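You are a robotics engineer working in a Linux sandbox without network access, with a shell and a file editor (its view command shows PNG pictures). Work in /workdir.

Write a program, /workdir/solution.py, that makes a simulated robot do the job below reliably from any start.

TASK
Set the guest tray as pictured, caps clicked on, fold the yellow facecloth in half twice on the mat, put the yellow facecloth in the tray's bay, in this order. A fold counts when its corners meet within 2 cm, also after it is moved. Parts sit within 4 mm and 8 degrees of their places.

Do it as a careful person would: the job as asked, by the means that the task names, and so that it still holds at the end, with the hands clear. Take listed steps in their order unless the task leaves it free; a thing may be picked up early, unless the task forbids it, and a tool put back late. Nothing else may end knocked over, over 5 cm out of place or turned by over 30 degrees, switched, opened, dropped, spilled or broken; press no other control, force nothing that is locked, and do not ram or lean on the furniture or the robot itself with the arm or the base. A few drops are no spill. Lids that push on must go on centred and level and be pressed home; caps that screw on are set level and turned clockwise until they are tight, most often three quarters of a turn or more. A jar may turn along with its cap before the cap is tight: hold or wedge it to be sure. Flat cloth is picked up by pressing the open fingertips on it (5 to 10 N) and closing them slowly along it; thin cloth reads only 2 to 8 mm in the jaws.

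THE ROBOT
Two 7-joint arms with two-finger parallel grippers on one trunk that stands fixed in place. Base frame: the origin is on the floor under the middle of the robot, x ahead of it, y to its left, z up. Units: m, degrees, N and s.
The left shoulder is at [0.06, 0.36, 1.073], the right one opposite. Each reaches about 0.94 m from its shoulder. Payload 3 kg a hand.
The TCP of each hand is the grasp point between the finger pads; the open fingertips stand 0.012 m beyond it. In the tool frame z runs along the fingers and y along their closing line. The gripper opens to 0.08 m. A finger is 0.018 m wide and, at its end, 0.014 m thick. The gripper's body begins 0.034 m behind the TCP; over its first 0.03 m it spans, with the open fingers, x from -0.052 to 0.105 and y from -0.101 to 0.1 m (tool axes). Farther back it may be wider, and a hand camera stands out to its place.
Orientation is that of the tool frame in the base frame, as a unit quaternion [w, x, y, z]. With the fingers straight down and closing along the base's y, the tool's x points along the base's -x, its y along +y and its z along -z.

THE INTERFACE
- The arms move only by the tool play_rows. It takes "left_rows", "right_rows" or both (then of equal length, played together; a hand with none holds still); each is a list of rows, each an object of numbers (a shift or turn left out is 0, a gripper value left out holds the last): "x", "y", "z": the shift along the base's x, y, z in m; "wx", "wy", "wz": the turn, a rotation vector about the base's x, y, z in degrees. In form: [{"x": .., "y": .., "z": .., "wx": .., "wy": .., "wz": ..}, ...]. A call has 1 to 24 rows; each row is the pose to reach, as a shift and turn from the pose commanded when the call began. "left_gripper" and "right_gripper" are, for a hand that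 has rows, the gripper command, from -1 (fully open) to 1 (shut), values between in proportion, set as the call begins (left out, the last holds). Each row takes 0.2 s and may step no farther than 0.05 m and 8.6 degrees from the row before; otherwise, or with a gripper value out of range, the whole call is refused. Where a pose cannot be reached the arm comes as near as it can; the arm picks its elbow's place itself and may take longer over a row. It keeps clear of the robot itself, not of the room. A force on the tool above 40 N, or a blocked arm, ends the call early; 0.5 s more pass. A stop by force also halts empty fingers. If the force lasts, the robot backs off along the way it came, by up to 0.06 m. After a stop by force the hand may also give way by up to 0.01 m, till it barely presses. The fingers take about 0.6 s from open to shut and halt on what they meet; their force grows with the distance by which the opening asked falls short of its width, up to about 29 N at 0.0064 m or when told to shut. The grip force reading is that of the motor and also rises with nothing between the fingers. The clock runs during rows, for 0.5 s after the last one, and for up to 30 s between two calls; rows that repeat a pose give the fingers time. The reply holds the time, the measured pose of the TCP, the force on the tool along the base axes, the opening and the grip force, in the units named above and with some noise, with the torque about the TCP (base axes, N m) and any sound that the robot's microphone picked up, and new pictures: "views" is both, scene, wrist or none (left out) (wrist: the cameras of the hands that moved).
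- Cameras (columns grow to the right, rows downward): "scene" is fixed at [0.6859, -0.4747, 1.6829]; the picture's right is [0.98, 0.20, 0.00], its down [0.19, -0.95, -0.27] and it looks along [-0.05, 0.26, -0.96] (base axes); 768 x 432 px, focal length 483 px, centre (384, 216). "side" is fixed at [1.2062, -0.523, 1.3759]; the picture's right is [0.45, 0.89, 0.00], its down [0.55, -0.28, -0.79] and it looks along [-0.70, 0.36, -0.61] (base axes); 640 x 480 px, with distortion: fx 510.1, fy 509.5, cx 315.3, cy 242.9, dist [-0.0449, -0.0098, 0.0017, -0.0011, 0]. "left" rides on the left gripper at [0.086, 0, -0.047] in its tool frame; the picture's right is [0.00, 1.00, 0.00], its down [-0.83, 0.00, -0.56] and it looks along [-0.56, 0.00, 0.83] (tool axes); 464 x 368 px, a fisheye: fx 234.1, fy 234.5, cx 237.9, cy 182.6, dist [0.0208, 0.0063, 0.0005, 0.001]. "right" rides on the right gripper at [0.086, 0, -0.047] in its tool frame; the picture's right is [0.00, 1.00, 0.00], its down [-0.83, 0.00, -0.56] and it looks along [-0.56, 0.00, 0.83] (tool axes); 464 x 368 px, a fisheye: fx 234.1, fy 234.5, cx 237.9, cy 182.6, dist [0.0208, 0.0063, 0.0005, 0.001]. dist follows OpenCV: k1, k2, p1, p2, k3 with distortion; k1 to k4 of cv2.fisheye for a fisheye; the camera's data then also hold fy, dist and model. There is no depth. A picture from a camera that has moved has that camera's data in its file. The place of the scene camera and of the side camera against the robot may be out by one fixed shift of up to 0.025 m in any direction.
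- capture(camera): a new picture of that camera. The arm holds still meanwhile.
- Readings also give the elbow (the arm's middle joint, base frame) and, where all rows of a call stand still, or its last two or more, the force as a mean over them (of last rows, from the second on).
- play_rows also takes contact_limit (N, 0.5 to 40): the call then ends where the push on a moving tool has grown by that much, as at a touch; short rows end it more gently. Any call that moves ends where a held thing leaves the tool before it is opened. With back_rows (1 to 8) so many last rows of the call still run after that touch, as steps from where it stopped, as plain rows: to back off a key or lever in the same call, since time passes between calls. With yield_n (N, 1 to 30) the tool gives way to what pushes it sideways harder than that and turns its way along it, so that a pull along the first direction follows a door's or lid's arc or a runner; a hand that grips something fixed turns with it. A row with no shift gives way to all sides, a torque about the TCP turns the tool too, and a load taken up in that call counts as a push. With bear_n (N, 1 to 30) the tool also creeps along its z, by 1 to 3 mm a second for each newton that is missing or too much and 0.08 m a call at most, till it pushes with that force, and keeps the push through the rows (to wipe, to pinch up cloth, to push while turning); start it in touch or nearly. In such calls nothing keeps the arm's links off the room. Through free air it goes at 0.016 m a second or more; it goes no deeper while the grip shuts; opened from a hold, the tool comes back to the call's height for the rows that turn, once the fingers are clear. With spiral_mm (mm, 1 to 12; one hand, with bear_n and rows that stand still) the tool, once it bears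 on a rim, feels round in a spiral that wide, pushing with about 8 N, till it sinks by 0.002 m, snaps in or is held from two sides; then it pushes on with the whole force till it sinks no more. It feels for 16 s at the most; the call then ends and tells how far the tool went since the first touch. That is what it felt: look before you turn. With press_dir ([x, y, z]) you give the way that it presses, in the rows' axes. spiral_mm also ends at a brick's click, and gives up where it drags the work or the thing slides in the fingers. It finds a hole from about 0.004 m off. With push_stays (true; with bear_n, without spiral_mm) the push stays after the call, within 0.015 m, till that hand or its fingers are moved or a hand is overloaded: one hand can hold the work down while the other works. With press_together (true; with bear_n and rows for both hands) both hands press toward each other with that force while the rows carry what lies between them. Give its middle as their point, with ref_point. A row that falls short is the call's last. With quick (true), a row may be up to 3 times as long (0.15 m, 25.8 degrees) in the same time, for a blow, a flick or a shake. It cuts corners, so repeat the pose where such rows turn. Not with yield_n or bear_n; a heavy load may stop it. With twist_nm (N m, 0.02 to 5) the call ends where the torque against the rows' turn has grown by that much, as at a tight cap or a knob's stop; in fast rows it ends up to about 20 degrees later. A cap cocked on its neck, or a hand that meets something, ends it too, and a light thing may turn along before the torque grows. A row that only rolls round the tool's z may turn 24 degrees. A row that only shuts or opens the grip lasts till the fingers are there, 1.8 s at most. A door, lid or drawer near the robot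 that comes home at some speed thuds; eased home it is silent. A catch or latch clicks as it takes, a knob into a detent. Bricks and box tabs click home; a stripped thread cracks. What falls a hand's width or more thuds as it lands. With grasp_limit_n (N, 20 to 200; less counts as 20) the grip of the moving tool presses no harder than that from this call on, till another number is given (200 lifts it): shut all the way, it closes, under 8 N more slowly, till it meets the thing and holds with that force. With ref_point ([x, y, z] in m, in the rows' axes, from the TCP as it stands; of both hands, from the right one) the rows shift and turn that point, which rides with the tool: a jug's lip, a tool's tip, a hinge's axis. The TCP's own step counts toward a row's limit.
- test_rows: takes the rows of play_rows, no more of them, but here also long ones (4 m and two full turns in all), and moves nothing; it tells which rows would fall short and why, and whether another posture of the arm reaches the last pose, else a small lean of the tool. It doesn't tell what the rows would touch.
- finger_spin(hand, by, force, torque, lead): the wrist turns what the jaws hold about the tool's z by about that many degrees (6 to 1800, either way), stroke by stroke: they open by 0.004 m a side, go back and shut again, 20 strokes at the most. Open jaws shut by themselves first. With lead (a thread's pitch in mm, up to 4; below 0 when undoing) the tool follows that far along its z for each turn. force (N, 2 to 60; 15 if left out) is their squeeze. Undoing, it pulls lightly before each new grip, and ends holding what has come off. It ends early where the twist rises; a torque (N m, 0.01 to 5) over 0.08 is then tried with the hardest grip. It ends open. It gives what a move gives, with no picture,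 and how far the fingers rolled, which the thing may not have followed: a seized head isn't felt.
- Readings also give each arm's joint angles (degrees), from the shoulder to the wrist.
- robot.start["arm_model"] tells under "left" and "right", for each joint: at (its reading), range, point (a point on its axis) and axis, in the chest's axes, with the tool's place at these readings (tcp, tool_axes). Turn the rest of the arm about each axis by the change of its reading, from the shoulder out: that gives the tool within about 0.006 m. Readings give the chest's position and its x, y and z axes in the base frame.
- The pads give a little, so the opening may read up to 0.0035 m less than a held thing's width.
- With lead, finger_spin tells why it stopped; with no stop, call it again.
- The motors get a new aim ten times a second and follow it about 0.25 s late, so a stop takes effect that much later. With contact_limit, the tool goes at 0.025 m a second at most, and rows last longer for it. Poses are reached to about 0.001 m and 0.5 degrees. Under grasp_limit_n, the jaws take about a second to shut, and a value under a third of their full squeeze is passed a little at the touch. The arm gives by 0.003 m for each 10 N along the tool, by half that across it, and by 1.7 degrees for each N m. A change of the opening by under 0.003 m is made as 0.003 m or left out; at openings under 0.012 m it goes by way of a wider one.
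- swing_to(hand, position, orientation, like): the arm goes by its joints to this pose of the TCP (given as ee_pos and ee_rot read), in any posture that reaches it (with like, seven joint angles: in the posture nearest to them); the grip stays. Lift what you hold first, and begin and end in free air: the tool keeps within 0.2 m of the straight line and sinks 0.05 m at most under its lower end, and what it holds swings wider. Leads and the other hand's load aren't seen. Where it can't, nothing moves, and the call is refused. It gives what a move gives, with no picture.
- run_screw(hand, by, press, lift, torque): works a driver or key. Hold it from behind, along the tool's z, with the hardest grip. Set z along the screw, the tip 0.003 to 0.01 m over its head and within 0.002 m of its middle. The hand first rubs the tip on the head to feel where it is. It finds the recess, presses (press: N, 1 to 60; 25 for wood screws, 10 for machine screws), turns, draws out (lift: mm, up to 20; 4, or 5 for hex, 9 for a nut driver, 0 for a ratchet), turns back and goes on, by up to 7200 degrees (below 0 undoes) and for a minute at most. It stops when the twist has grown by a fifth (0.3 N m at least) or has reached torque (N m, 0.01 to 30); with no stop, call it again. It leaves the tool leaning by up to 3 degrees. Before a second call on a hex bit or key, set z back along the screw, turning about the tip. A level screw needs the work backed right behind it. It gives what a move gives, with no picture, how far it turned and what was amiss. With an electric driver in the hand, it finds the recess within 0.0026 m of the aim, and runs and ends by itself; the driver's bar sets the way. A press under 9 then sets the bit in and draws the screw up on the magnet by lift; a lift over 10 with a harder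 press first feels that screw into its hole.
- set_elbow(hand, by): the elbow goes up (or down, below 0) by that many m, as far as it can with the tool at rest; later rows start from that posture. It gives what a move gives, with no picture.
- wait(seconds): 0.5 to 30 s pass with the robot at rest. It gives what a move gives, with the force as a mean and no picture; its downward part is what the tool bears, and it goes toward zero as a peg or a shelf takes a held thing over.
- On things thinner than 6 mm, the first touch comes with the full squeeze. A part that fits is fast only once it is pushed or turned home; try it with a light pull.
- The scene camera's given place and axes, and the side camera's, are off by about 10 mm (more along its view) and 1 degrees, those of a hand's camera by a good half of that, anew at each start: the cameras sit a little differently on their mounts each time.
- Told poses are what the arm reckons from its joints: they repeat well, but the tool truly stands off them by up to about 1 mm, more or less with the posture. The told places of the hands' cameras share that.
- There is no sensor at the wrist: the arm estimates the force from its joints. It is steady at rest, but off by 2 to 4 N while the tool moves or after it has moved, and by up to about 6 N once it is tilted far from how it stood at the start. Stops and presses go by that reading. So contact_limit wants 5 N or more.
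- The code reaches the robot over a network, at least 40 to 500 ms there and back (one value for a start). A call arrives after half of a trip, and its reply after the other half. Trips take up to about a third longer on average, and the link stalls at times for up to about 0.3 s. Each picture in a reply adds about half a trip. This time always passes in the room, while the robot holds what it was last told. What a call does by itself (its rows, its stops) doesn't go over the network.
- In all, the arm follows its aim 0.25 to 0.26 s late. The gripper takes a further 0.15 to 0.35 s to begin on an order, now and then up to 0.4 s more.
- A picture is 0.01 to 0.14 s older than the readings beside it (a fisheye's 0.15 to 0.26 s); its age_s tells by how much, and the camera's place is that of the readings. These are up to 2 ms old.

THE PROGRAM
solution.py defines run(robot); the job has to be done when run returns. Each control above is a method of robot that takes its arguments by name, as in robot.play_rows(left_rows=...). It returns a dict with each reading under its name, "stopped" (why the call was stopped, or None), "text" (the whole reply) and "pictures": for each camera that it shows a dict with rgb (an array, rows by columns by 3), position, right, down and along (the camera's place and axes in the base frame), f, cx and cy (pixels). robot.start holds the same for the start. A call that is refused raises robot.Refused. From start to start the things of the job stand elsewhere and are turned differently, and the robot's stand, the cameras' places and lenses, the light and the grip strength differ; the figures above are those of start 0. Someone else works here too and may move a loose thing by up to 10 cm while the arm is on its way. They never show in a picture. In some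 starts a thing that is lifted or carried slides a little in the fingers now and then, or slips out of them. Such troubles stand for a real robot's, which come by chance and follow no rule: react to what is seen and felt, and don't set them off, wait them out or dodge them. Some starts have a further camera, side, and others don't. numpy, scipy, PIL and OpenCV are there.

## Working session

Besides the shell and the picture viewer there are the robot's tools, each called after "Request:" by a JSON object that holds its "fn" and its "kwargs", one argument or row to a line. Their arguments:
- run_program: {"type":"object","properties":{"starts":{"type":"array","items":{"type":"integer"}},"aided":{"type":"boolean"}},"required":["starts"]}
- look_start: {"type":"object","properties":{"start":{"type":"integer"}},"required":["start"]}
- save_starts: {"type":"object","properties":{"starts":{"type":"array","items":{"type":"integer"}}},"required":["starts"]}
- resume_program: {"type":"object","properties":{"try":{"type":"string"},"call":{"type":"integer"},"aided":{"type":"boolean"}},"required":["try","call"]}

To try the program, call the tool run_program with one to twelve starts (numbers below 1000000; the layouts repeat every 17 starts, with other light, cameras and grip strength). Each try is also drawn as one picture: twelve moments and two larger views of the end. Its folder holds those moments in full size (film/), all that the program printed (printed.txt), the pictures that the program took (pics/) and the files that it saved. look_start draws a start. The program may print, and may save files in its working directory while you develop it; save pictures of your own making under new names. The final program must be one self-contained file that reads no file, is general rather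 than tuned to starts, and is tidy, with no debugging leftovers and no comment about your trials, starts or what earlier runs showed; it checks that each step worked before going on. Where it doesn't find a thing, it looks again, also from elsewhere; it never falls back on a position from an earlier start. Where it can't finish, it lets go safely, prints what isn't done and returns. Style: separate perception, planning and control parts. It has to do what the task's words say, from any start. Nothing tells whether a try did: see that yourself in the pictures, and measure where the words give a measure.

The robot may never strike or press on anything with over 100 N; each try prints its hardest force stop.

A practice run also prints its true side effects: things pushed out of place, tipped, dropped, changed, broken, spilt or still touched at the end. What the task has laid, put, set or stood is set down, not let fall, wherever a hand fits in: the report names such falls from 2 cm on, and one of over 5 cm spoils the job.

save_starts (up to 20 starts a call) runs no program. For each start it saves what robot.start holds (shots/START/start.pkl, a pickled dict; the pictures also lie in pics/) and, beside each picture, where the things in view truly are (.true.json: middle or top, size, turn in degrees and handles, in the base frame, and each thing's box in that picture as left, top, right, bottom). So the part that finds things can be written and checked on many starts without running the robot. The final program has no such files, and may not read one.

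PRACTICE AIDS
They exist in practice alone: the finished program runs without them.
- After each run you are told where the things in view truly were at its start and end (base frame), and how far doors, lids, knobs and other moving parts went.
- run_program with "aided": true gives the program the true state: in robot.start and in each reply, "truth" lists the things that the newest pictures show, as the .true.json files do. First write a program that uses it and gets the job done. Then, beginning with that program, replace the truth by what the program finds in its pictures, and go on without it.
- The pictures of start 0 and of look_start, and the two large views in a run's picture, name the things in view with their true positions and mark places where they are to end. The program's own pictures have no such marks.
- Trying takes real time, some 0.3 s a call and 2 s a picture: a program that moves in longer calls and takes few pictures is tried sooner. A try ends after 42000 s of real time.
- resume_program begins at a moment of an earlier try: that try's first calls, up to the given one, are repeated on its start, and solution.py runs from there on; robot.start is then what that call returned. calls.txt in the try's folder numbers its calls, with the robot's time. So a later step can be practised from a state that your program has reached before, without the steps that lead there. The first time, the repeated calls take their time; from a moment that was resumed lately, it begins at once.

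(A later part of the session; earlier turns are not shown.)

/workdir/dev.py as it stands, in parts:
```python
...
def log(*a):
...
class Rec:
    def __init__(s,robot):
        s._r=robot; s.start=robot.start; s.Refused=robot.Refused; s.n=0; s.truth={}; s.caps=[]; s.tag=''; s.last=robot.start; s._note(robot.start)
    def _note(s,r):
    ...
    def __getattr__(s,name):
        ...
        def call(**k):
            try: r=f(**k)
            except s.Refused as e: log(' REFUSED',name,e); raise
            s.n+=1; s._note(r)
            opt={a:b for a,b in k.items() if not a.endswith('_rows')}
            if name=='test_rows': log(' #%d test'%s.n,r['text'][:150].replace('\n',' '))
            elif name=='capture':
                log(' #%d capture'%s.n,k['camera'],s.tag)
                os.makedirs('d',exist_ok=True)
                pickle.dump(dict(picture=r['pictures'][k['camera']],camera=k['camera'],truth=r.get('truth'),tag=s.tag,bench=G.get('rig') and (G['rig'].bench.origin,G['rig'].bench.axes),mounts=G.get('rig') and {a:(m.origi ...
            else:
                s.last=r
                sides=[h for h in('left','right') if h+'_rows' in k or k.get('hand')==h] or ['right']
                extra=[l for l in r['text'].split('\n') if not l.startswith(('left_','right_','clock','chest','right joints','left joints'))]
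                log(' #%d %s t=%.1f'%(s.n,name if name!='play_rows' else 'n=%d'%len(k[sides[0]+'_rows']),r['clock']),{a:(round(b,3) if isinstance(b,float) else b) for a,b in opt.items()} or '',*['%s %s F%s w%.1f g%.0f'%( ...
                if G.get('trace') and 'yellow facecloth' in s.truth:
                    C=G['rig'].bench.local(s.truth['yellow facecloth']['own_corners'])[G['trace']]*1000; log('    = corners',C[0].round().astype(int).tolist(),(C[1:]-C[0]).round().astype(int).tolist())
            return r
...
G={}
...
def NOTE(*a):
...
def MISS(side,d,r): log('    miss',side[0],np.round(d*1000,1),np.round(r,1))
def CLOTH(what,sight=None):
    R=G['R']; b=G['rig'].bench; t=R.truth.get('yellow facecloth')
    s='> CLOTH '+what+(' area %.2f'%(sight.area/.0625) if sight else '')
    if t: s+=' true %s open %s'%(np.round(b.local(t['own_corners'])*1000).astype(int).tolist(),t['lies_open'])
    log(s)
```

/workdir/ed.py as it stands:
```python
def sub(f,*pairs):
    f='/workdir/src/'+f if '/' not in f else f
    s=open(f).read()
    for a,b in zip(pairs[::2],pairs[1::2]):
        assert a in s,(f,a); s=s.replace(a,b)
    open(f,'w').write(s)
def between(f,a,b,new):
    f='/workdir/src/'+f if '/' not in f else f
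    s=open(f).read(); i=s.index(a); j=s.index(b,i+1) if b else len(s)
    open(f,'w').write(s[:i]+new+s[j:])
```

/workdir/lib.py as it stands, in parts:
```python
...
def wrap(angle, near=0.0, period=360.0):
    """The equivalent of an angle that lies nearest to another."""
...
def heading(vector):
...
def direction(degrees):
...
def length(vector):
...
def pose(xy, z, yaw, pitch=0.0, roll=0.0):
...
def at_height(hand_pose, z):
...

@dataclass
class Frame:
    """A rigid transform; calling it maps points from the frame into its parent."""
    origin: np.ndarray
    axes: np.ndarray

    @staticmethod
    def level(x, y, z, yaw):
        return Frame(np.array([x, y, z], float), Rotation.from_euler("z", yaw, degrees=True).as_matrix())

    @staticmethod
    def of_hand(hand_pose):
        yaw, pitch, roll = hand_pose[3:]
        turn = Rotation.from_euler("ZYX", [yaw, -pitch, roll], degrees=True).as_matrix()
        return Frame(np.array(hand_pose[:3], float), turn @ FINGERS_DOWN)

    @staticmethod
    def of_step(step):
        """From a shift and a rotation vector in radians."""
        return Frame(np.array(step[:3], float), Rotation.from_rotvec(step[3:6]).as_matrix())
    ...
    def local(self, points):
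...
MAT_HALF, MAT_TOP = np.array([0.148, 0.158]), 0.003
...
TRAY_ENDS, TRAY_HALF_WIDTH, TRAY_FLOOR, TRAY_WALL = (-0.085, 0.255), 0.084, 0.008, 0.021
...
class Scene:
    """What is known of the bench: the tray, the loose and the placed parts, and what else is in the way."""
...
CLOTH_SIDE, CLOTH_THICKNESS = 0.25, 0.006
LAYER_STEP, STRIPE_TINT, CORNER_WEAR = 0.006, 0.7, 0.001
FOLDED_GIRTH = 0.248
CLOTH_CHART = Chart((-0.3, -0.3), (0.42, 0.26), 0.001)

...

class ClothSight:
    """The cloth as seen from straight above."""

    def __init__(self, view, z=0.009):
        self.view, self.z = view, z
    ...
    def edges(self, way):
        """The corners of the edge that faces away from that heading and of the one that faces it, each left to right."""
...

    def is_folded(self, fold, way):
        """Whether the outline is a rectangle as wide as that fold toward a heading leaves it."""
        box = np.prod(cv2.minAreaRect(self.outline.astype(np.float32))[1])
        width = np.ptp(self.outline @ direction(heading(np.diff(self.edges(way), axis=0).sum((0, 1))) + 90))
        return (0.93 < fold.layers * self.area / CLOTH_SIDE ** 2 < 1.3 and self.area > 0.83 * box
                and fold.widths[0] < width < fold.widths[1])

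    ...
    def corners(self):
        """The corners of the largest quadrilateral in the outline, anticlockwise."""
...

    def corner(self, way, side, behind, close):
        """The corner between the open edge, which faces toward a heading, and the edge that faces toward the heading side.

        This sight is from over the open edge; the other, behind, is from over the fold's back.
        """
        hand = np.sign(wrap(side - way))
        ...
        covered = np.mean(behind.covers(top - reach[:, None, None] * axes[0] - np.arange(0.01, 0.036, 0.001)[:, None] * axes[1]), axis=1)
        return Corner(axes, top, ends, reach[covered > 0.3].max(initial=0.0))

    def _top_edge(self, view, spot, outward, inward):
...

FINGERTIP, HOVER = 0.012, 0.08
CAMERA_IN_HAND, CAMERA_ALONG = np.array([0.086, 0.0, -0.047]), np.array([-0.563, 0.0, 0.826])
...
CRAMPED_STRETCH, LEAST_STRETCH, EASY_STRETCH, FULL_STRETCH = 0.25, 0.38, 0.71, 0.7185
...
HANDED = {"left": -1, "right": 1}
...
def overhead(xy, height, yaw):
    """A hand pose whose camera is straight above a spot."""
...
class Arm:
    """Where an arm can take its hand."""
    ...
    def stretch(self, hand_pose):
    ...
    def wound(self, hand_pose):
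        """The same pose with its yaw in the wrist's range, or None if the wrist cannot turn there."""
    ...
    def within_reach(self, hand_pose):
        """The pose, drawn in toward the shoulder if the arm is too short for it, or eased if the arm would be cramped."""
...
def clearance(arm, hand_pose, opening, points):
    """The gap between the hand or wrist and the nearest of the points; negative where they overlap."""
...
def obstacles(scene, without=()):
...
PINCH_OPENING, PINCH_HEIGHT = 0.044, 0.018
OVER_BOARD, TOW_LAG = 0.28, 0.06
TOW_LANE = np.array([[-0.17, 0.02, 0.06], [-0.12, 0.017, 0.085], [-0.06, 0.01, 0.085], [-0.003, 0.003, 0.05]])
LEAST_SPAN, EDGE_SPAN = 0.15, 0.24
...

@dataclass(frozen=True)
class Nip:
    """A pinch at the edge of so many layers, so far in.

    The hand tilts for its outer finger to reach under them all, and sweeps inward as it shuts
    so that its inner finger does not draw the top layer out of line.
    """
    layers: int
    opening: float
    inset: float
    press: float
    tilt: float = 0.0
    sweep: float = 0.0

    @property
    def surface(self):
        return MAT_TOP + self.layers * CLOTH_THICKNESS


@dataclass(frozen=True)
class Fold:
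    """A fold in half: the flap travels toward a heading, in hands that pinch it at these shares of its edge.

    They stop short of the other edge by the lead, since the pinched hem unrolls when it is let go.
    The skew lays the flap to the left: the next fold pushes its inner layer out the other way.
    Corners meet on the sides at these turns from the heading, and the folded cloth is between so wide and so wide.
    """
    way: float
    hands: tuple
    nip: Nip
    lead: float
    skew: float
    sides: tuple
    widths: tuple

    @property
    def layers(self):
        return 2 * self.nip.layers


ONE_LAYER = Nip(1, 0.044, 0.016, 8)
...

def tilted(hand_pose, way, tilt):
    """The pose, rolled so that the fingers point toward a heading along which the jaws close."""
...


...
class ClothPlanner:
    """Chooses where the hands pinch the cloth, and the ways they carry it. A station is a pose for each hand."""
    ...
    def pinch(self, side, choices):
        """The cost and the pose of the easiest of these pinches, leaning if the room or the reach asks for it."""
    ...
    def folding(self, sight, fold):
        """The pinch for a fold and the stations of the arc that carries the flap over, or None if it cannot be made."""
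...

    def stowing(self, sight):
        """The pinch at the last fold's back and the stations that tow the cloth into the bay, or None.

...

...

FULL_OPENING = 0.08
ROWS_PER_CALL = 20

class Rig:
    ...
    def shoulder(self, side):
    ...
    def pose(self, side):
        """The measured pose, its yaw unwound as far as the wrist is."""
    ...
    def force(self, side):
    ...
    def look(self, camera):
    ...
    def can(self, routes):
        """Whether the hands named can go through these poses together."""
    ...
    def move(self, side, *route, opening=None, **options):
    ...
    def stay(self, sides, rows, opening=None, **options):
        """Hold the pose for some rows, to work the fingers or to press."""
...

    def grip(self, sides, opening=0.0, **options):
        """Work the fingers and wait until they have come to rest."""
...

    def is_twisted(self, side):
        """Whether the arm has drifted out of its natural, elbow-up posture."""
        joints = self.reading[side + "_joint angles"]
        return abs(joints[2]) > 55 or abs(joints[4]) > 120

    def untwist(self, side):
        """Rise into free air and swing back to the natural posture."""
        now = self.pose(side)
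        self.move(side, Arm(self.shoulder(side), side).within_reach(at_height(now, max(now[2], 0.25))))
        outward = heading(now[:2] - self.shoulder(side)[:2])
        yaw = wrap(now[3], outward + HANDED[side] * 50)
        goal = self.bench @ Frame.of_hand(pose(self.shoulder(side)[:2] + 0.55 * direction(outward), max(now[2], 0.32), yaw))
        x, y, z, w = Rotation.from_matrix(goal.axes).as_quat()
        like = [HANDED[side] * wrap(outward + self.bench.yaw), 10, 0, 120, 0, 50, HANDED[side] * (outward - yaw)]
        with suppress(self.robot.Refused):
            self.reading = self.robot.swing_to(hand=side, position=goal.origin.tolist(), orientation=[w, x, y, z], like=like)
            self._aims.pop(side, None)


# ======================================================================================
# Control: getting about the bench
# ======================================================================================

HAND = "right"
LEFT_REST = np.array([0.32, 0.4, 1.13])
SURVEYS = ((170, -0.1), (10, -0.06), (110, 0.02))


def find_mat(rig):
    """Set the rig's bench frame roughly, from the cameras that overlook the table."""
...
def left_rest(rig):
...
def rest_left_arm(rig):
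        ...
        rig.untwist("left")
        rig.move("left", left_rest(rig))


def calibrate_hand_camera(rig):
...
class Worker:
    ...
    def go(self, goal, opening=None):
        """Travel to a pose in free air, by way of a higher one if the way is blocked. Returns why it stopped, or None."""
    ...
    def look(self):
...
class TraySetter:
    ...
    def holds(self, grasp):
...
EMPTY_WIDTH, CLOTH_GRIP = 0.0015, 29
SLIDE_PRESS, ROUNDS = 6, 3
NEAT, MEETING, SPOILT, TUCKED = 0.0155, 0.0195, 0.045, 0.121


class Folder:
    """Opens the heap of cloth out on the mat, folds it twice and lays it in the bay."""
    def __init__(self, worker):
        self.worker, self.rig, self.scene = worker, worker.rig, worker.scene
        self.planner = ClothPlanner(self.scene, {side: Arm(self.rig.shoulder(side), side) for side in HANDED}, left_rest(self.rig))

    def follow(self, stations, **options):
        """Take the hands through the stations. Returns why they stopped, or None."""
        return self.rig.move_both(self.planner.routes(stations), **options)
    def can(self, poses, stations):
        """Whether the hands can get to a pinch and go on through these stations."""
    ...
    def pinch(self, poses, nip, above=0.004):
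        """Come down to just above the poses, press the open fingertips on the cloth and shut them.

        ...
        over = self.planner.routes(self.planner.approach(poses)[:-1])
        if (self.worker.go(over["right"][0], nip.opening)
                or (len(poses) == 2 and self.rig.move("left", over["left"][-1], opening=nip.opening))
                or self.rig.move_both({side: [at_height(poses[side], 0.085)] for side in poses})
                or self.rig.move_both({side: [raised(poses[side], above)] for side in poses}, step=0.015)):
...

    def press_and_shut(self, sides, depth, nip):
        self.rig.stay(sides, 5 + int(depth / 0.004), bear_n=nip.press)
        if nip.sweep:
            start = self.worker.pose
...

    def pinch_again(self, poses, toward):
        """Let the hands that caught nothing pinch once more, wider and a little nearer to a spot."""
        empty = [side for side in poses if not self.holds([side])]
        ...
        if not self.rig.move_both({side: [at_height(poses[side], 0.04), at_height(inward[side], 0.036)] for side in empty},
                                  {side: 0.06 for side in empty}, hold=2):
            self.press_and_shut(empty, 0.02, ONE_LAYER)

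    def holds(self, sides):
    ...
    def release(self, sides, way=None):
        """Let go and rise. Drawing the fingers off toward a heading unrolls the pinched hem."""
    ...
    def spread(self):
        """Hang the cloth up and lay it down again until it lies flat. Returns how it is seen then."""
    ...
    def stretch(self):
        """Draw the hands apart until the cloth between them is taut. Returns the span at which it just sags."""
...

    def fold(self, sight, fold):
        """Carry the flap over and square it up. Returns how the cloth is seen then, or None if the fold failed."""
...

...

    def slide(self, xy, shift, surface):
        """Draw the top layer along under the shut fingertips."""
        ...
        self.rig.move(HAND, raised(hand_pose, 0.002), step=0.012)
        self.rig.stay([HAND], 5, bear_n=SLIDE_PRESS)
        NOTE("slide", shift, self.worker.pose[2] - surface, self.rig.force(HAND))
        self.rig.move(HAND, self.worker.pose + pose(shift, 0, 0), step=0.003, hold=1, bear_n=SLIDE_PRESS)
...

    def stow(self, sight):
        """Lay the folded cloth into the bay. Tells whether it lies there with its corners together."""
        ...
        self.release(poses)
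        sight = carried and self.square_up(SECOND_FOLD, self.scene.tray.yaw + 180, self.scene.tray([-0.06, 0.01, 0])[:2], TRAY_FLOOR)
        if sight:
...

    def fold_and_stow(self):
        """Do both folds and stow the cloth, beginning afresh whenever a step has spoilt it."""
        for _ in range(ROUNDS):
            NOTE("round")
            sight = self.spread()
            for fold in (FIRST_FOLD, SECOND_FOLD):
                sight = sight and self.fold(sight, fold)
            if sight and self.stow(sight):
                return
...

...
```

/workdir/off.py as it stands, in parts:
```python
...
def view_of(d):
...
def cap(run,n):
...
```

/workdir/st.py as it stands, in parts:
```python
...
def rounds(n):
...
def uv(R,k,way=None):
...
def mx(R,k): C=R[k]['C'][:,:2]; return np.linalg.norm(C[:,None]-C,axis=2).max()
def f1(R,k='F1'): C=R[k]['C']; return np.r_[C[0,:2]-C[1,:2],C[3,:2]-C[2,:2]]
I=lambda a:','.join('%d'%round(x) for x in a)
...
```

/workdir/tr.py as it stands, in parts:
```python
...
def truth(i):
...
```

```bash
cd /workdir && ls runs/041_start34 | head; diff <(sed -n '/def folding/,/return poses, arc/p' runs/041_start34/solution.py 2>/dev/null || sed -n '/def folding/,/return poses, arc/p' runs/041*/*.py | head -17) <(sed -n '/def folding/,/return poses, arc/p' src/e_plan2.py); cat > an8.py <<'E'
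from st import *
X=[];Y=[]
for R in rounds(41):
    if 'F4' in R and 'S' in R:
        s=np.array(R['S']['shift']); D=R['F4']['C'][:,:2]-R['F3']['C'][:,:2]
        X.append(-s); Y.append(-D)
X=np.array(X);Y=np.array(Y)
for i in np.argsort(X[:,0]): print(I(X[i]),'| u',I(Y[i,:,0]),'| v',I(Y[i,:,1]))
E
python an8.py; grep -n "BOARD_" src/a_kit.py; cat src/b_view.py | sed -n 1,75p
```

```text
calls.txt
d
film
film.png
log.txt
pics
printed.txt
solution.py
-30,5 | u -5,-16,-13,-20 | v 2,1,1,3
-28,10 | u -14,-16,-14,-16 | v 6,8,9,9
-22,-8 | u -6,-13,-16,-16 | v -3,-6,-8,-9
-19,-3 | u -1,-8,-15,-14 | v -1,-1,-5,-3
-15,0 | u 0,-10,-14,-14 | v 0,-1,-1,-1
-15,13 | u -1,-5,-10,-12 | v 1,4,6,6
-13,8 | u 0,-8,-6,-8 | v 3,5,5,6
-12,-15 | u -2,-5,-10,-11 | v -2,-8,-8,-14
-10,10 | u 0,-3,-2,-9 | v 0,4,5,8
-10,10 | u 0,-1,-1,-7 | v 0,1,1,4
-10,23 | u -1,-1,0,-8 | v 0,1,1,19
-6,-6 | u 0,-2,-1,-6 | v 0,-1,-1,-6
-5,-6 | u 0,-1,-1,-2 | v 0,-1,-1,-4
-3,6 | u 0,0,1,-1 | v 0,0,3,2
0,8 | u 0,0,0,-1 | v 0,0,1,4
0,-15 | u -1,0,-3,-3 | v -2,-7,-13,-16
1,9 | u 0,0,0,1 | v 0,0,3,5
1,-8 | u 0,0,0,-2 | v 0,-4,-6,-6
2,6 | u 0,0,0,1 | v 1,0,0,1
2,12 | u 0,0,0,1 | v 0,0,1,6
2,8 | u 0,1,1,1 | v 0,0,1,4
2,-12 | u 0,-1,-1,-3 | v 0,-3,-3,-10
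3,-9 | u 0,0,0,1 | v 0,-1,-2,-7
4,6 | u 0,1,2,4 | v 0,2,4,4
4,10 | u 0,1,1,4 | v 0,1,1,6
4,12 | u -2,-1,-1,5 | v 0,0,1,12
5,-6 | u 0,1,1,2 | v 0,-1,-1,-3
5,-7 | u 0,1,2,3 | v 0,-2,-4,-6
6,14 | u 0,2,6,8 | v 0,8,11,13
6,4 | u 0,0,1,4 | v 0,0,1,3
7,4 | u 0,3,4,6 | v 0,2,4,3
7,12 | u 0,1,7,8 | v 0,3,8,8
7,10 | u 0,2,6,7 | v 0,4,9,8
8,13 | u 0,3,6,7 | v 0,4,9,10
10,4 | u 0,1,5,7 | v 0,1,4,3
13,-4 | u 0,7,9,9 | v 0,0,1,-4
14,16 | u 0,1,6,18 | v 0,1,6,18
16,22 | u 0,9,12,15 | v 0,11,14,15
18,-2 | u 0,7,2,10 | v 0,0,0,1
18,10 | u 0,11,15,17 | v 0,6,9,10
12:BOARD_SPAN, BOARD_FOOT, BOARD_LEAN, BOARD_LENGTH = (-0.005, 0.45), 0.184, 29.0, 0.32


# ======================================================================================
# Perception: pictures
# ======================================================================================

class View:
    """A picture with its lens, its camera's frame and the camera's idea of grey."""

    def __init__(self, picture, bench, mount=None, grey=None):
        self.rgb = picture["rgb"]
        self.focal = np.array([picture["f"], picture.get("fy", picture["f"])])
        self.centre = np.array([picture["cx"], picture["cy"]]) - 0.5
        self.fisheye = picture.get("model") == "fisheye"
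        self.dist = picture.get("dist")
        axes = Rotation.from_matrix(np.column_stack([picture[k] for k in ("right", "down", "along")]))
        self.told = Frame(np.array(picture["position"], float), axes.as_matrix())
        self.place(bench, mount)
        logs = np.log(cv2.GaussianBlur(self.rgb.astype(np.float32), (0, 0), 0.8) + 4)
        self.light = logs.mean(2)
        self.chroma = logs[..., :2] - logs[..., 1:]
        self.grey = self._commonest_bright_colour() if grey is None else grey
        self._likeness = {}

    def _commonest_bright_colour(self):
        colours = self.chroma[self.light > np.percentile(self.light, 60)][::7]
        grey = np.median(colours, axis=0)
        for radius in (0.2, 0.1, 0.05):
            near = np.linalg.norm(colours - grey, axis=1) < radius
            grey = np.median(colours[near], axis=0) if near.any() else grey
        return grey

    def place(self, bench, mount=None):
        """Put the camera into the bench frame, corrected by the error of its mount."""
        self.frame = bench.inverse() @ self.told
        if mount is not None:
            self.frame = self.frame @ mount

    def project(self, points):
        local = self.frame.local(points)
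        xy, depth = local[..., :2], local[..., 2:]
        if self.fisheye:
            radius = np.maximum(np.linalg.norm(xy, axis=-1, keepdims=True), 1e-9)
            angle = np.arctan2(radius, depth)
            xy = xy / radius * angle * np.polyval([*self.dist[::-1], 1.0], angle ** 2)
        else:
            xy = xy / np.maximum(depth, 1e-6)
            if self.dist is not None:
                square = np.minimum(np.sum(xy ** 2, axis=-1, keepdims=True), 2.0)
                xy = xy * np.polyval([self.dist[4], self.dist[1], self.dist[0], 1.0], square)
        return xy * self.focal + self.centre

    def shows(self, points, margin=3):
        pixels = self.project(points)
        inside = np.all((pixels > margin) & (pixels < np.array(self.rgb.shape[1::-1]) - 1 - margin), axis=-1)
        return inside & (np.linalg.norm(pixels - self.centre, axis=-1) < self.focal[0] * 1.05)

    def sample(self, image, pixels, outside=np.nan):
        """Values of a one-channel image at fractional pixels."""
        return ndimage.map_coordinates(image, [pixels[..., 1], pixels[..., 0]], order=1, cval=outside)

    def likeness(self, colour):
        """How much each pixel is of that colour, from 0 to 1; shade makes no difference."""
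        if colour not in self._likeness:
            wanted = np.array(COLOURS[colour], np.float32)
            size = length(wanted)
            tint = self.chroma - self.grey
            if colour == "yellow":
                burnt_out = cv2.GaussianBlur(self.rgb[..., 0], (0, 0), 0.8) > 248
                tint[..., 0] = np.where(burnt_out, np.maximum(tint[..., 0], tint[..., 1] * wanted[0] / wanted[1]), tint[..., 0])
            along = tint @ wanted / size ** 2
            aside = tint @ (wanted[::-1] * [1, -1]) / size
            too_strong = np.clip(along - (1.35 if size < 0.6 else 2.0), 0, None) / 0.5
            hue = np.exp(-(aside / (0.035 + 0.2 * size)) ** 4 - too_strong ** 2)
            likeness = np.clip(along / 0.85, 0, 1) * hue * (self.light > 3.0)
```

```bash
cd /workdir && cat > an9.py <<'E'
from st import *
S=[R for R in rounds(41) if 'F1' in R and R['F1']['ok']]
X=np.array([R['par']['skew']*1000-7 for R in S]); Y=np.array([f1(R) for R in S])
def fit(nm,X,y):
    X=np.column_stack([X,np.ones(len(y))]); w=np.ones(len(y))
    for _ in range(10): c=np.linalg.lstsq(X*w[:,None],y*w,rcond=None)[0]; e=y-X@c; w=1/np.sqrt(np.maximum(abs(e)/4,1))
    print(nm,c.round(2),'mad %.1f'%(1.48*np.median(abs(e))))
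for k,n in enumerate(('ur','vr','ul','vl')): fit(n,X,Y[:,k])
S=[R for R in S if 'F2' in R and R['F2']['ok'] and mx(R,'F2')<45]; Y=np.array([f1(R) for R in S]); U=np.array([uv(R,'F2')[0] for R in S]); V=np.array([uv(R,'F2')[1] for R in S]); op=np.array([R['par']['op']<.05 for R in S]); sh=np.array([R['par']['share']-.5 for R in S])*10
fit('u3-u4 ~ vl,op44',np.c_[Y[:,3],op],U[:,1]-U[:,2]); fit('v3-v4 ~ ul',np.c_[Y[:,2]],V[:,1]-V[:,2]); fit('u4 ~ ur,ul,op44',np.c_[Y[:,0],Y[:,2],op],U[:,2]); fit('v4 ~ ur,ul,sh',np.c_[Y[:,0],Y[:,2],sh],V[:,2])
E
python an9.py
```

```text
ur [-0.36 -5.89] mad 4.7
vr [0.91 8.35] mad 3.7
ul [ 0.58 15.04] mad 7.5
vl [ 1.33 13.17] mad 4.1
u3-u4 ~ vl,op44 [-0.56  1.73 17.15] mad 5.9
v3-v4 ~ ul [-0.93  3.62] mad 3.6
u4 ~ ur,ul,op44 [ 0.03  0.11 -5.81  3.08] mad 7.5
v4 ~ ur,ul,sh [-0.68  0.36 -0.6  -5.39] mad 7.9
```

```bash
cd /workdir && cat > e1.py <<'E'
from ed import *
between('d_cloth.py','@dataclass\nclass Corner:','class ClothSight:','''@dataclass
class Corner:
    """Where the layers of a fold end, on one side of its open edge; the axes point out of that edge and out of that side.

    The ends are the corners that show in the outline. Those under are reckoned to lie there, the bottom one first.
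    """
    axes: np.ndarray
    top: np.ndarray
    ends: np.ndarray
    under: np.ndarray

    @property
    def gap(self):
        """How far the corners lie apart."""
        points = np.vstack([self.top, self.ends, self.under])
        return np.linalg.norm(points[:, None] - points, axis=2).max()


''')
sub('d_cloth.py','''LAYER_STEP, STRIPE_TINT, CORNER_WEAR = 0.006, 0.7, 0.001
FOLDED_GIRTH = 0.248
''','''LAYER_STEP, STRIPE_TINT, CORNER_WEAR = 0.0085, 0.7, 0.001
''',
'''    def is_folded(self, fold, way):
        """Whether the outline is a rectangle as wide as that fold toward a heading leaves it."""''','''    def is_folded(self, stack, way):
        """Whether the outline is the rectangle of that stack, with its open edge toward a heading."""''',
'''        return (0.93 < fold.layers * self.area / CLOTH_SIDE ** 2 < 1.3 and self.area > 0.83 * box
                and fold.widths[0] < width < fold.widths[1])''','''        return (0.93 < stack.layers * self.area / CLOTH_SIDE ** 2 < 1.3 and self.area > 0.83 * box
                and -0.004 < width - stack.size[1] < 0.032)''',
'def corner(self, way, side, behind, close):','def corner(self, way, side, behind, close, size):',
'''        This sight is from over the open edge; the other, behind, is from over the fold's back.
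''','''        This sight is from over the open edge, the one behind from over the fold's back and the view from close by. The top
        layer has that size if it lies right over the bottom one; what it lacks of it tells where the bottom one ends.
''',
'''        return Corner(axes, top, ends, reach[covered > 0.3].max(initial=0.0))
''','''        outline, ledge = (self.outline - top) @ axes.T, np.max((ends - top) @ axes[0])
        lack = size - np.array([reach[covered > 0.3].max(initial=0.0), -outline[outline[:, 0] > -0.04, 1].min(initial=0.0)])
        bottom = [lack[0] + (ledge / 2 if ledge > 0.003 else lack[0]), 0.8 * lack[1]]
        return Corner(axes, top, ends, top + [bottom] @ axes)
''')
between('e_plan2.py','@dataclass(frozen=True)\nclass Fold:','def tilted(','''@dataclass(frozen=True)
class Stack:
    """The folded cloth on a ground of that height. Its corners meet on the sides at these turns from its open edge.

    The size is the top layer's, along a corner's axes. Its corner is best laid by the aim off the bottom one, since inner
    layers stand out; a finger that slides it there has to go so many times as far. Corners may be seen that gap apart.
    """
    layers: int
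    ground: float
    sides: tuple
    size: tuple
    aim: tuple
    gain: tuple
    gap: float

    @property
    def surface(self):
        return self.ground + self.layers * CLOTH_THICKNESS

    def slide(self, corner):
        """The spot and the shift of a slide that brings the top corner where it should be."""
        shift = ((corner.under[0] - corner.top) @ corner.axes.T + self.aim) * self.gain
        return corner.top - [0.03 + np.clip(-shift[0], 0, 0.025), 0.035] @ corner.axes, shift @ corner.axes


@dataclass(frozen=True)
class Fold:
    """A fold in half: the flap travels toward a heading, in hands that pinch it at these shares of its edge.

    They stop short of the other edge by the lead, since the pinched hem unrolls when it is let go.
    The skew lays the flap to the left: the next fold pushes its inner layer out the other way.
    """
    way: float
    hands: tuple
    nip: Nip
    lead: float
    skew: float
    stack: Stack


ONE_LAYER = Nip(1, 0.044, 0.016, 8)
BUNCH = Nip(2, 0.06, 0.0, 10)
TWO_LAYERS = Nip(2, 0.054, 0.017, 12, 9, 0.027)
FOUR_LAYERS = Nip(4, 0.076, 0.027, 12, 10, 0.016)
HALVED = Stack(2, MAT_TOP, (90, -90), (0.1215, 0.249), (0.0, 0.0), (1.0, 0.0), 0.018)
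QUARTERED = Stack(4, MAT_TOP, (-90,), (0.117, 0.1215), (-0.003, -0.006), (1.15, 1.3), 0.0185)
STOWED = Stack(4, TRAY_FLOOR, (-90,), (0.117, 0.1215), (-0.004, -0.005), (1.45, 1.45), 0.0165)
FIRST_FOLD = Fold(180, (("right", 0.085), ("left", 0.915)), ONE_LAYER, 0.062, 0.007, HALVED)
SECOND_FOLD = Fold(-90, (("right", 0.5),), TWO_LAYERS, 0.054, 0.0, QUARTERED)


''')
sub('e_plan2.py','OVER_BOARD, TOW_LAG = 0.28, 0.06','OVER_BOARD, TOW_LAG = 0.28, 0.095','[-0.06, 0.01, 0.085], [-0.003, 0.003, 0.05]','[-0.052, 0.01, 0.085], [0.008, 0.003, 0.05]',
'''    def stowing(self, sight):''','''    def close_look(self, spot, yaw):
        """The lowest pose from which the right hand can look down on a spot, turned from that yaw only if need be."""
        arm, points = self.arms["right"], obstacles(self.scene)
        for height, turn in product(np.arange(0.14, 0.26, 0.03), sorted(range(-165, 181, 15), key=abs)):
            hand_pose = arm.wound(overhead(spot, height, yaw + turn))
            if (hand_pose is not None and CRAMPED_STRETCH + 0.03 < arm.stretch(hand_pose) < EASY_STRETCH
                    and clearance(arm, hand_pose, FULL_OPENING, points) > 0.012):
                return hand_pose
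        return arm.within_reach(overhead(spot, 0.27, yaw))

    def stowing(self, sight):''')
sub('f_rig.py','FULL_OPENING = 0.08\n','','''    def grip(self, sides''','''    def bear(self, sides, depth, press):
        """Creep down, by about that depth, until the fingertips rest on something with that force."""
        for rows in (5 + int(depth / 0.004), 4, 4, 4, 4, 4):
            heights = [self.pose(side)[2] for side in sides]
            if self.stay(sides, rows, bear_n=press) or np.allclose([self.pose(side)[2] for side in sides], heights, atol=0.001):
                return

    def grip(self, sides''')
sub('e_plan.py','FINGERTIP, HOVER = 0.012, 0.08','FULL_OPENING, FINGERTIP, HOVER = 0.08, 0.012, 0.08')
between('f_rig.py','    def is_twisted',None,'''    def is_twisted(self, side):
        """Whether the arm has drifted far out of its natural, elbow-up posture."""
        joints = self.reading[side + "_joint angles"]
        return abs(joints[2]) > 55 or abs(joints[4]) > 120

    def swing(self, side, hand_pose):
        """Go by the joints to a pose in free air, ending in the natural posture."""
        outward, goal = heading(hand_pose[:2] - self.shoulder(side)[:2]), self.bench @ Frame.of_hand(hand_pose)
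        x, y, z, w = Rotation.from_matrix(goal.axes).as_quat()
        like = [HANDED[side] * wrap(outward + self.bench.yaw), 10, 0, 120, 0, 50, HANDED[side] * (outward - hand_pose[3])]
        with suppress(self.robot.Refused):
            self.reading = self.robot.swing_to(hand=side, position=goal.origin.tolist(), orientation=[w, x, y, z], like=like)
            self._aims.pop(side, None)

    def straighten(self, side):
        """Bring the elbow back up where it has drifted aside, into the other arm's way."""
        if abs(self.reading[side + "_joint angles"][2]) > 10:
            NOTE("straighten", side, self.reading[side + "_joint angles"])
            self.swing(side, self.pose(side))
            NOTE("straightened", side, self.reading[side + "_joint angles"])

    def untwist(self, side):
        """Rise into free air and swing back to the natural posture."""
        now = self.pose(side)
        self.move(side, Arm(self.shoulder(side), side).within_reach(at_height(now, max(now[2], 0.25))))
        outward = heading(now[:2] - self.shoulder(side)[:2])
        xy = self.shoulder(side)[:2] + 0.55 * direction(outward)
        self.swing(side, pose(xy, max(now[2], 0.32), wrap(now[3], outward + HANDED[side] * 50)))
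''')
sub('g_worker.py','''        rig.move("left", left_rest(rig))
''','''        rig.move("left", left_rest(rig))
    rig.straighten("left")
''')
sub('i_cloth.py','''SLIDE_PRESS, ROUNDS = 6, 3
NEAT, MEETING, SPOILT, TUCKED = 0.0155, 0.0195, 0.045, 0.121
''','''SLIDE_PRESS, SLIDES, LEAST_SLIDE = 6, 3, 0.005
NEAT_GAP, SPOILT_GAP = 0.0145, 0.05
ROUNDS, LENIENCE = 12, 0.00025
''',
'''left_rest(self.rig))

''','''left_rest(self.rig))
        self.lenience, self.corners = 0.0, []

''',
'''        if (self.worker.go(over["right"][0], nip.opening)
                or (len(poses) == 2 and self.rig.move("left", over["left"][-1], opening=nip.opening))
                or self.rig''','''        if self.worker.go(over["right"][0], nip.opening):
            return False
        if len(poses) == 2:
            self.rig.straighten("right")
        if ((len(poses) == 2 and self.rig.move("left", over["left"][-1], opening=nip.opening))
                or self.rig''',
'        self.rig.stay(sides, 5 + int(depth / 0.004), bear_n=nip.press)\n','        self.rig.bear(sides, depth, nip.press)\n',
'''pinch once more, wider and''','''pinch once more: wider, harder and''','{side: 0.06 for side in empty}','{side: BUNCH.opening for side in empty}','self.press_and_shut(empty, 0.02, ONE_LAYER)','self.press_and_shut(empty, 0.02, BUNCH)',
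'        self.rig.stay([HAND], 5, bear_n=SLIDE_PRESS)\n','        self.rig.bear([HAND], 0.002, SLIDE_PRESS)\n',
'self.square_up(SECOND_FOLD, self.scene.tray.yaw + 180, self.scene.tray([-0.06, 0.01, 0])[:2], TRAY_FLOOR)','self.square_up(STOWED, self.scene.tray.yaw + 180, self.scene.tray([-0.055, 0.01, 0])[:2])',
'''        for _ in range(ROUNDS):
            NOTE("round")
            sight = self.spread()
            for fold in (FIRST_FOLD, SECOND_FOLD):
                sight = sight and self.fold(sight, fold)
''','''        for self.lenience in LENIENCE * np.arange(ROUNDS):
            NOTE("round")
            sight = self.fold(self.spread(), FIRST_FOLD)
            sight = sight and self.fold(sight, SECOND_FOLD, np.vstack([self.corners[0].under, self.corners[0].top]))
''')
between('i_cloth.py','    def fold(self','    def slide(','''    def fold(self, sight, fold, under=None):
        """Carry the flap over and square it up, on corners that are known to lie under it if such are given.

        Returns how the cloth is seen then, or None if the fold failed.
        """
        plan = self.planner.folding(sight, fold)
        if plan is None or not self.can(*plan):
            NOTE("no fold plan", plan is None)
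            return None
        poses, arc = plan
        CLOTH("before")
        carried = self.pinch(poses, fold.nip) and self.holds(poses) and not self.follow(arc, step=0.02, hold=1)
        self.release(poses, fold.way if carried else None)
        return self.square_up(fold.stack, fold.way, sight.edges(fold.way)[1].mean(0), under)

    def inspect(self, stack, way, edge):
        """Find the corners of the stack. Returns how it is seen, or None if the cloth is not folded so."""
        z = (stack.ground + 2 * stack.surface) / 3
        NOTE("inspect", stack.layers)
        behind, sight = (self.look(edge + ahead * direction(way), 0.27, way + 180, z) for ahead in (-0.12, 0.02))
        if not sight.is_folded(stack, way):
            return None
        self.corners = []
        for turn in stack.sides:
            spot = sight.edges(way)[1][int(turn < 0)] + 0.028 * direction(way + turn / 2)
            self.worker.go(self.planner.close_look(spot, way + 180), FULL_OPENING)
            self.corners.append(sight.corner(way, way + turn, behind, self.worker.look(), stack.size))
        return sight

    def square_up(self, stack, way, edge, under=None):
        """Slide the top layer until the corners meet. The open edge lies about there, facing toward a heading.

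        Returns how the cloth is seen then, or None if sliding does not help.
        """
        for slides_left in range(SLIDES, -1, -1):
            sight = self.inspect(stack, way, edge)
            if sight and under is not None:
                self.corners[0].under = under
            CLOTH("stack", sight, self, stack, way)
            if not sight or (gap := max(corner.gap for corner in self.corners)) > SPOILT_GAP:
                return None
            slides = [stack.slide(corner) for corner in self.corners if corner.gap > NEAT_GAP]
            slides = [(spot, shift) for spot, shift in slides if length(shift) > LEAST_SLIDE]
            if not slides or not slides_left:
                return sight if gap < stack.gap + self.lenience else None
            for spot, shift in slides:
                self.slide(spot, shift, stack.surface)

''')
E
python e1.py && python - <<'E'
import re
s=open('/workdir/dev.py').read()
s=s.replace("def CLOTH(what,sight=None):\n    R=G['R']; b=G['rig'].bench; t=R.truth.get('yellow facecloth')\n","""def CLOTH(what,sight=None,folder=None,stack=None,way=None):
    import json
    R=G['R']; b=G['rig'].bench; t=R.truth.get('yellow facecloth')
    if what in('stack','before'):
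        mm=lambda a:np.round(np.array(a)*1000,1).tolist()
        d=dict(k='B' if not stack else 'F1' if stack.layers==2 else 'F2' if stack.ground<.005 else 'F3',n=R.n,C=t and mm(b.local(t['own_corners'])))
        if stack: d.update(ok=bool(sight),way=way,pics=R.pics[-2-len(stack.sides)*bool(sight):],cs=[dict(axes=c.axes.round(3).tolist(),top=mm(c.top),ends=mm(c.ends),under=mm(c.under),gap=mm(c.gap)) for c in folder.corners] if sight else [])
        log('> P',json.dumps(d)); return
""").replace("s.caps=[]; ","s.caps=[]; s.pics=[]; ").replace("                os.makedirs('d'","                s.pics.append(s.n); os.makedirs('d'")
open('/workdir/dev.py','w').write(s)
E
cat > exp/loop.py <<'E'
import traceback
def loop(self):
    t0=time.time(); done=False
    for n in range(8):
        if time.time()-t0>(60 if done else 80)*60: break
        NOTE('round'); done=False
        try:
            sight=self.fold(self.spread(),FIRST_FOLD)
            sight=sight and self.fold(sight,SECOND_FOLD,np.vstack([self.corners[0].under,self.corners[0].top]))
            done=bool(sight and self.stow(sight)); log('> ACCEPT' if done else '> REJECT')
        except Trouble: raise
        except Exception: log('> M CRASH',traceback.format_exc()[-900:]); return
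Folder.fold_and_stow=loop
E
python build.py exp/loop.py && cat > smoke5.py <<'E'
from off import *
from st import *
import lib
for R in rounds(41)[:60:9]:
  for key,stack in (('F1',HALVED),('F2',QUARTERED),('F3',STOWED)):
    if key in R and R[key]['ok']:
        d=R[key]; z=(stack.ground+2*stack.surface)/3; caps=[cap(R['run'],p) for p in d['pics'][:2]]; b,s=[ClothSight(view_of(c),z) for c in caps]
        cs=[s.corner(d['way'],d['way']+t,b,s.view,stack.size) for t in stack.sides]
        print(key,s.is_folded(stack,d['way']),[('%.0f'%(1000*c.gap),I(1000*stack.slide(c)[1]),I(c.under[0]*1000-d['C'][0 if j==0 else 3,:2])) for j,c in enumerate(cs)],I(f1(R)) if key=='F1' else round(mx(R,key)))
sc=Scene(); sc.tray=Frame.level(.27,.08,0,0)
for sh in ((-.355,-.196),(-.355,-.296),(-.117,-.449),(-.117,-.548)):
    arm=Arm(np.array([*sh,.333])); P=ClothPlanner(sc,{'right':arm},None)
    print(sh,[I(P.close_look(np.array(s),y)[2:4]*[1000,1]) for s,y in (((-.14,-.17),360),((-.14,.12),360),((-.14,-.17),90),((.19,.165),360))])
E
./py smoke5.py
```

```text
F1 True [('17', '3,0', '10,-1'), ('20', '11,0', '-3,-22')] -5,16,16,15
F2 True [('33', '24,38', '3,19')] 17
F3 True [('19', '13,-25', '0,7')] 28
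F1 True [('16', '11,0', '12,5'), ('16', '11,0', '1,-13')] -5,4,11,8
F2 True [('15', '20,5', '4,9')] 16
F3 True [('14', '2,-19', '7,0')] 15
F1 True [('24', '-9,0', '3,-3'), ('29', '0,0', '-12,-27')] -11,16,17,20
F1 True [('16', '5,1', '11,1'), ('28', '13,0', '-6,-23')] -6,14,20,23
F2 True [('39', '13,-21', '6,-3')] 40
F3 True [('42', '-49,-20', '3,-2')] 38
F1 True [('17', '3,0', '7,1'), ('22', '1,0', '-11,-20')] -3,13,16,16
F2 True [('17', '10,5', '4,2')] 20
F3 True [('14', '6,-6', '4,9')] 17
F1 True [('23', '-11,-3', '2,0'), ('36', '26,5', '6,-20')] -14,14,22,26
F2 True [('93', '-27,106', '-5,13')] 80
F1 True [('19', '5,0', '10,4'), ('30', '6,0', '-14,-21')] -7,14,23,21
F2 True [('34', '24,38', '4,21')] 27
F3 True [('19', '7,-20', '3,5')] 31
(-0.355, -0.196) ['196,360', '66,-15', '196,90', '66,-60']
(-0.355, -0.296) ['66,0', '66,-15', '66,60', '66,-60']
(-0.117, -0.449) ['66,45', '66,15', '66,90', '66,255']
(-0.117, -0.548) ['66,0', '66,15', '66,90', '66,255']
```

```bash
cd /workdir && python - <<'E'
from ed import *
sub('e_plan2.py','CRAMPED_STRETCH + 0.03 < arm','CRAMPED_STRETCH < arm')
E
cat exp/loop.py > exp/loopt.py; cat >> exp/loopt.py <<'E'
def corners(): return G['rig'].bench.local(G['R'].truth['yellow facecloth']['own_corners'])[:,:2]
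_spread,_inspect=Folder.spread,Folder.inspect
def spread(self):
    s=_spread(self); C=corners(); c=C.mean(0); G['order']=[int(np.argmax((C-c)@q)) for q in((-1,-1),(1,-1),(1,1),(-1,1))]; return s
def inspect(self,stack,way,edge):
    s=_inspect(self,stack,way,edge)
    if s:
        C=corners()[G['order']]
        for c,k in zip(self.corners,([0,1],[3,2]) if stack.layers==2 else ([0,1,2,3],)): c.top,c.ends,c.under=C[k[-1]],C[k],C[k[:1]]
    return s
Folder.spread,Folder.inspect=spread,inspect
E
python build.py exp/loopt.py
```

```text
(no output)
```

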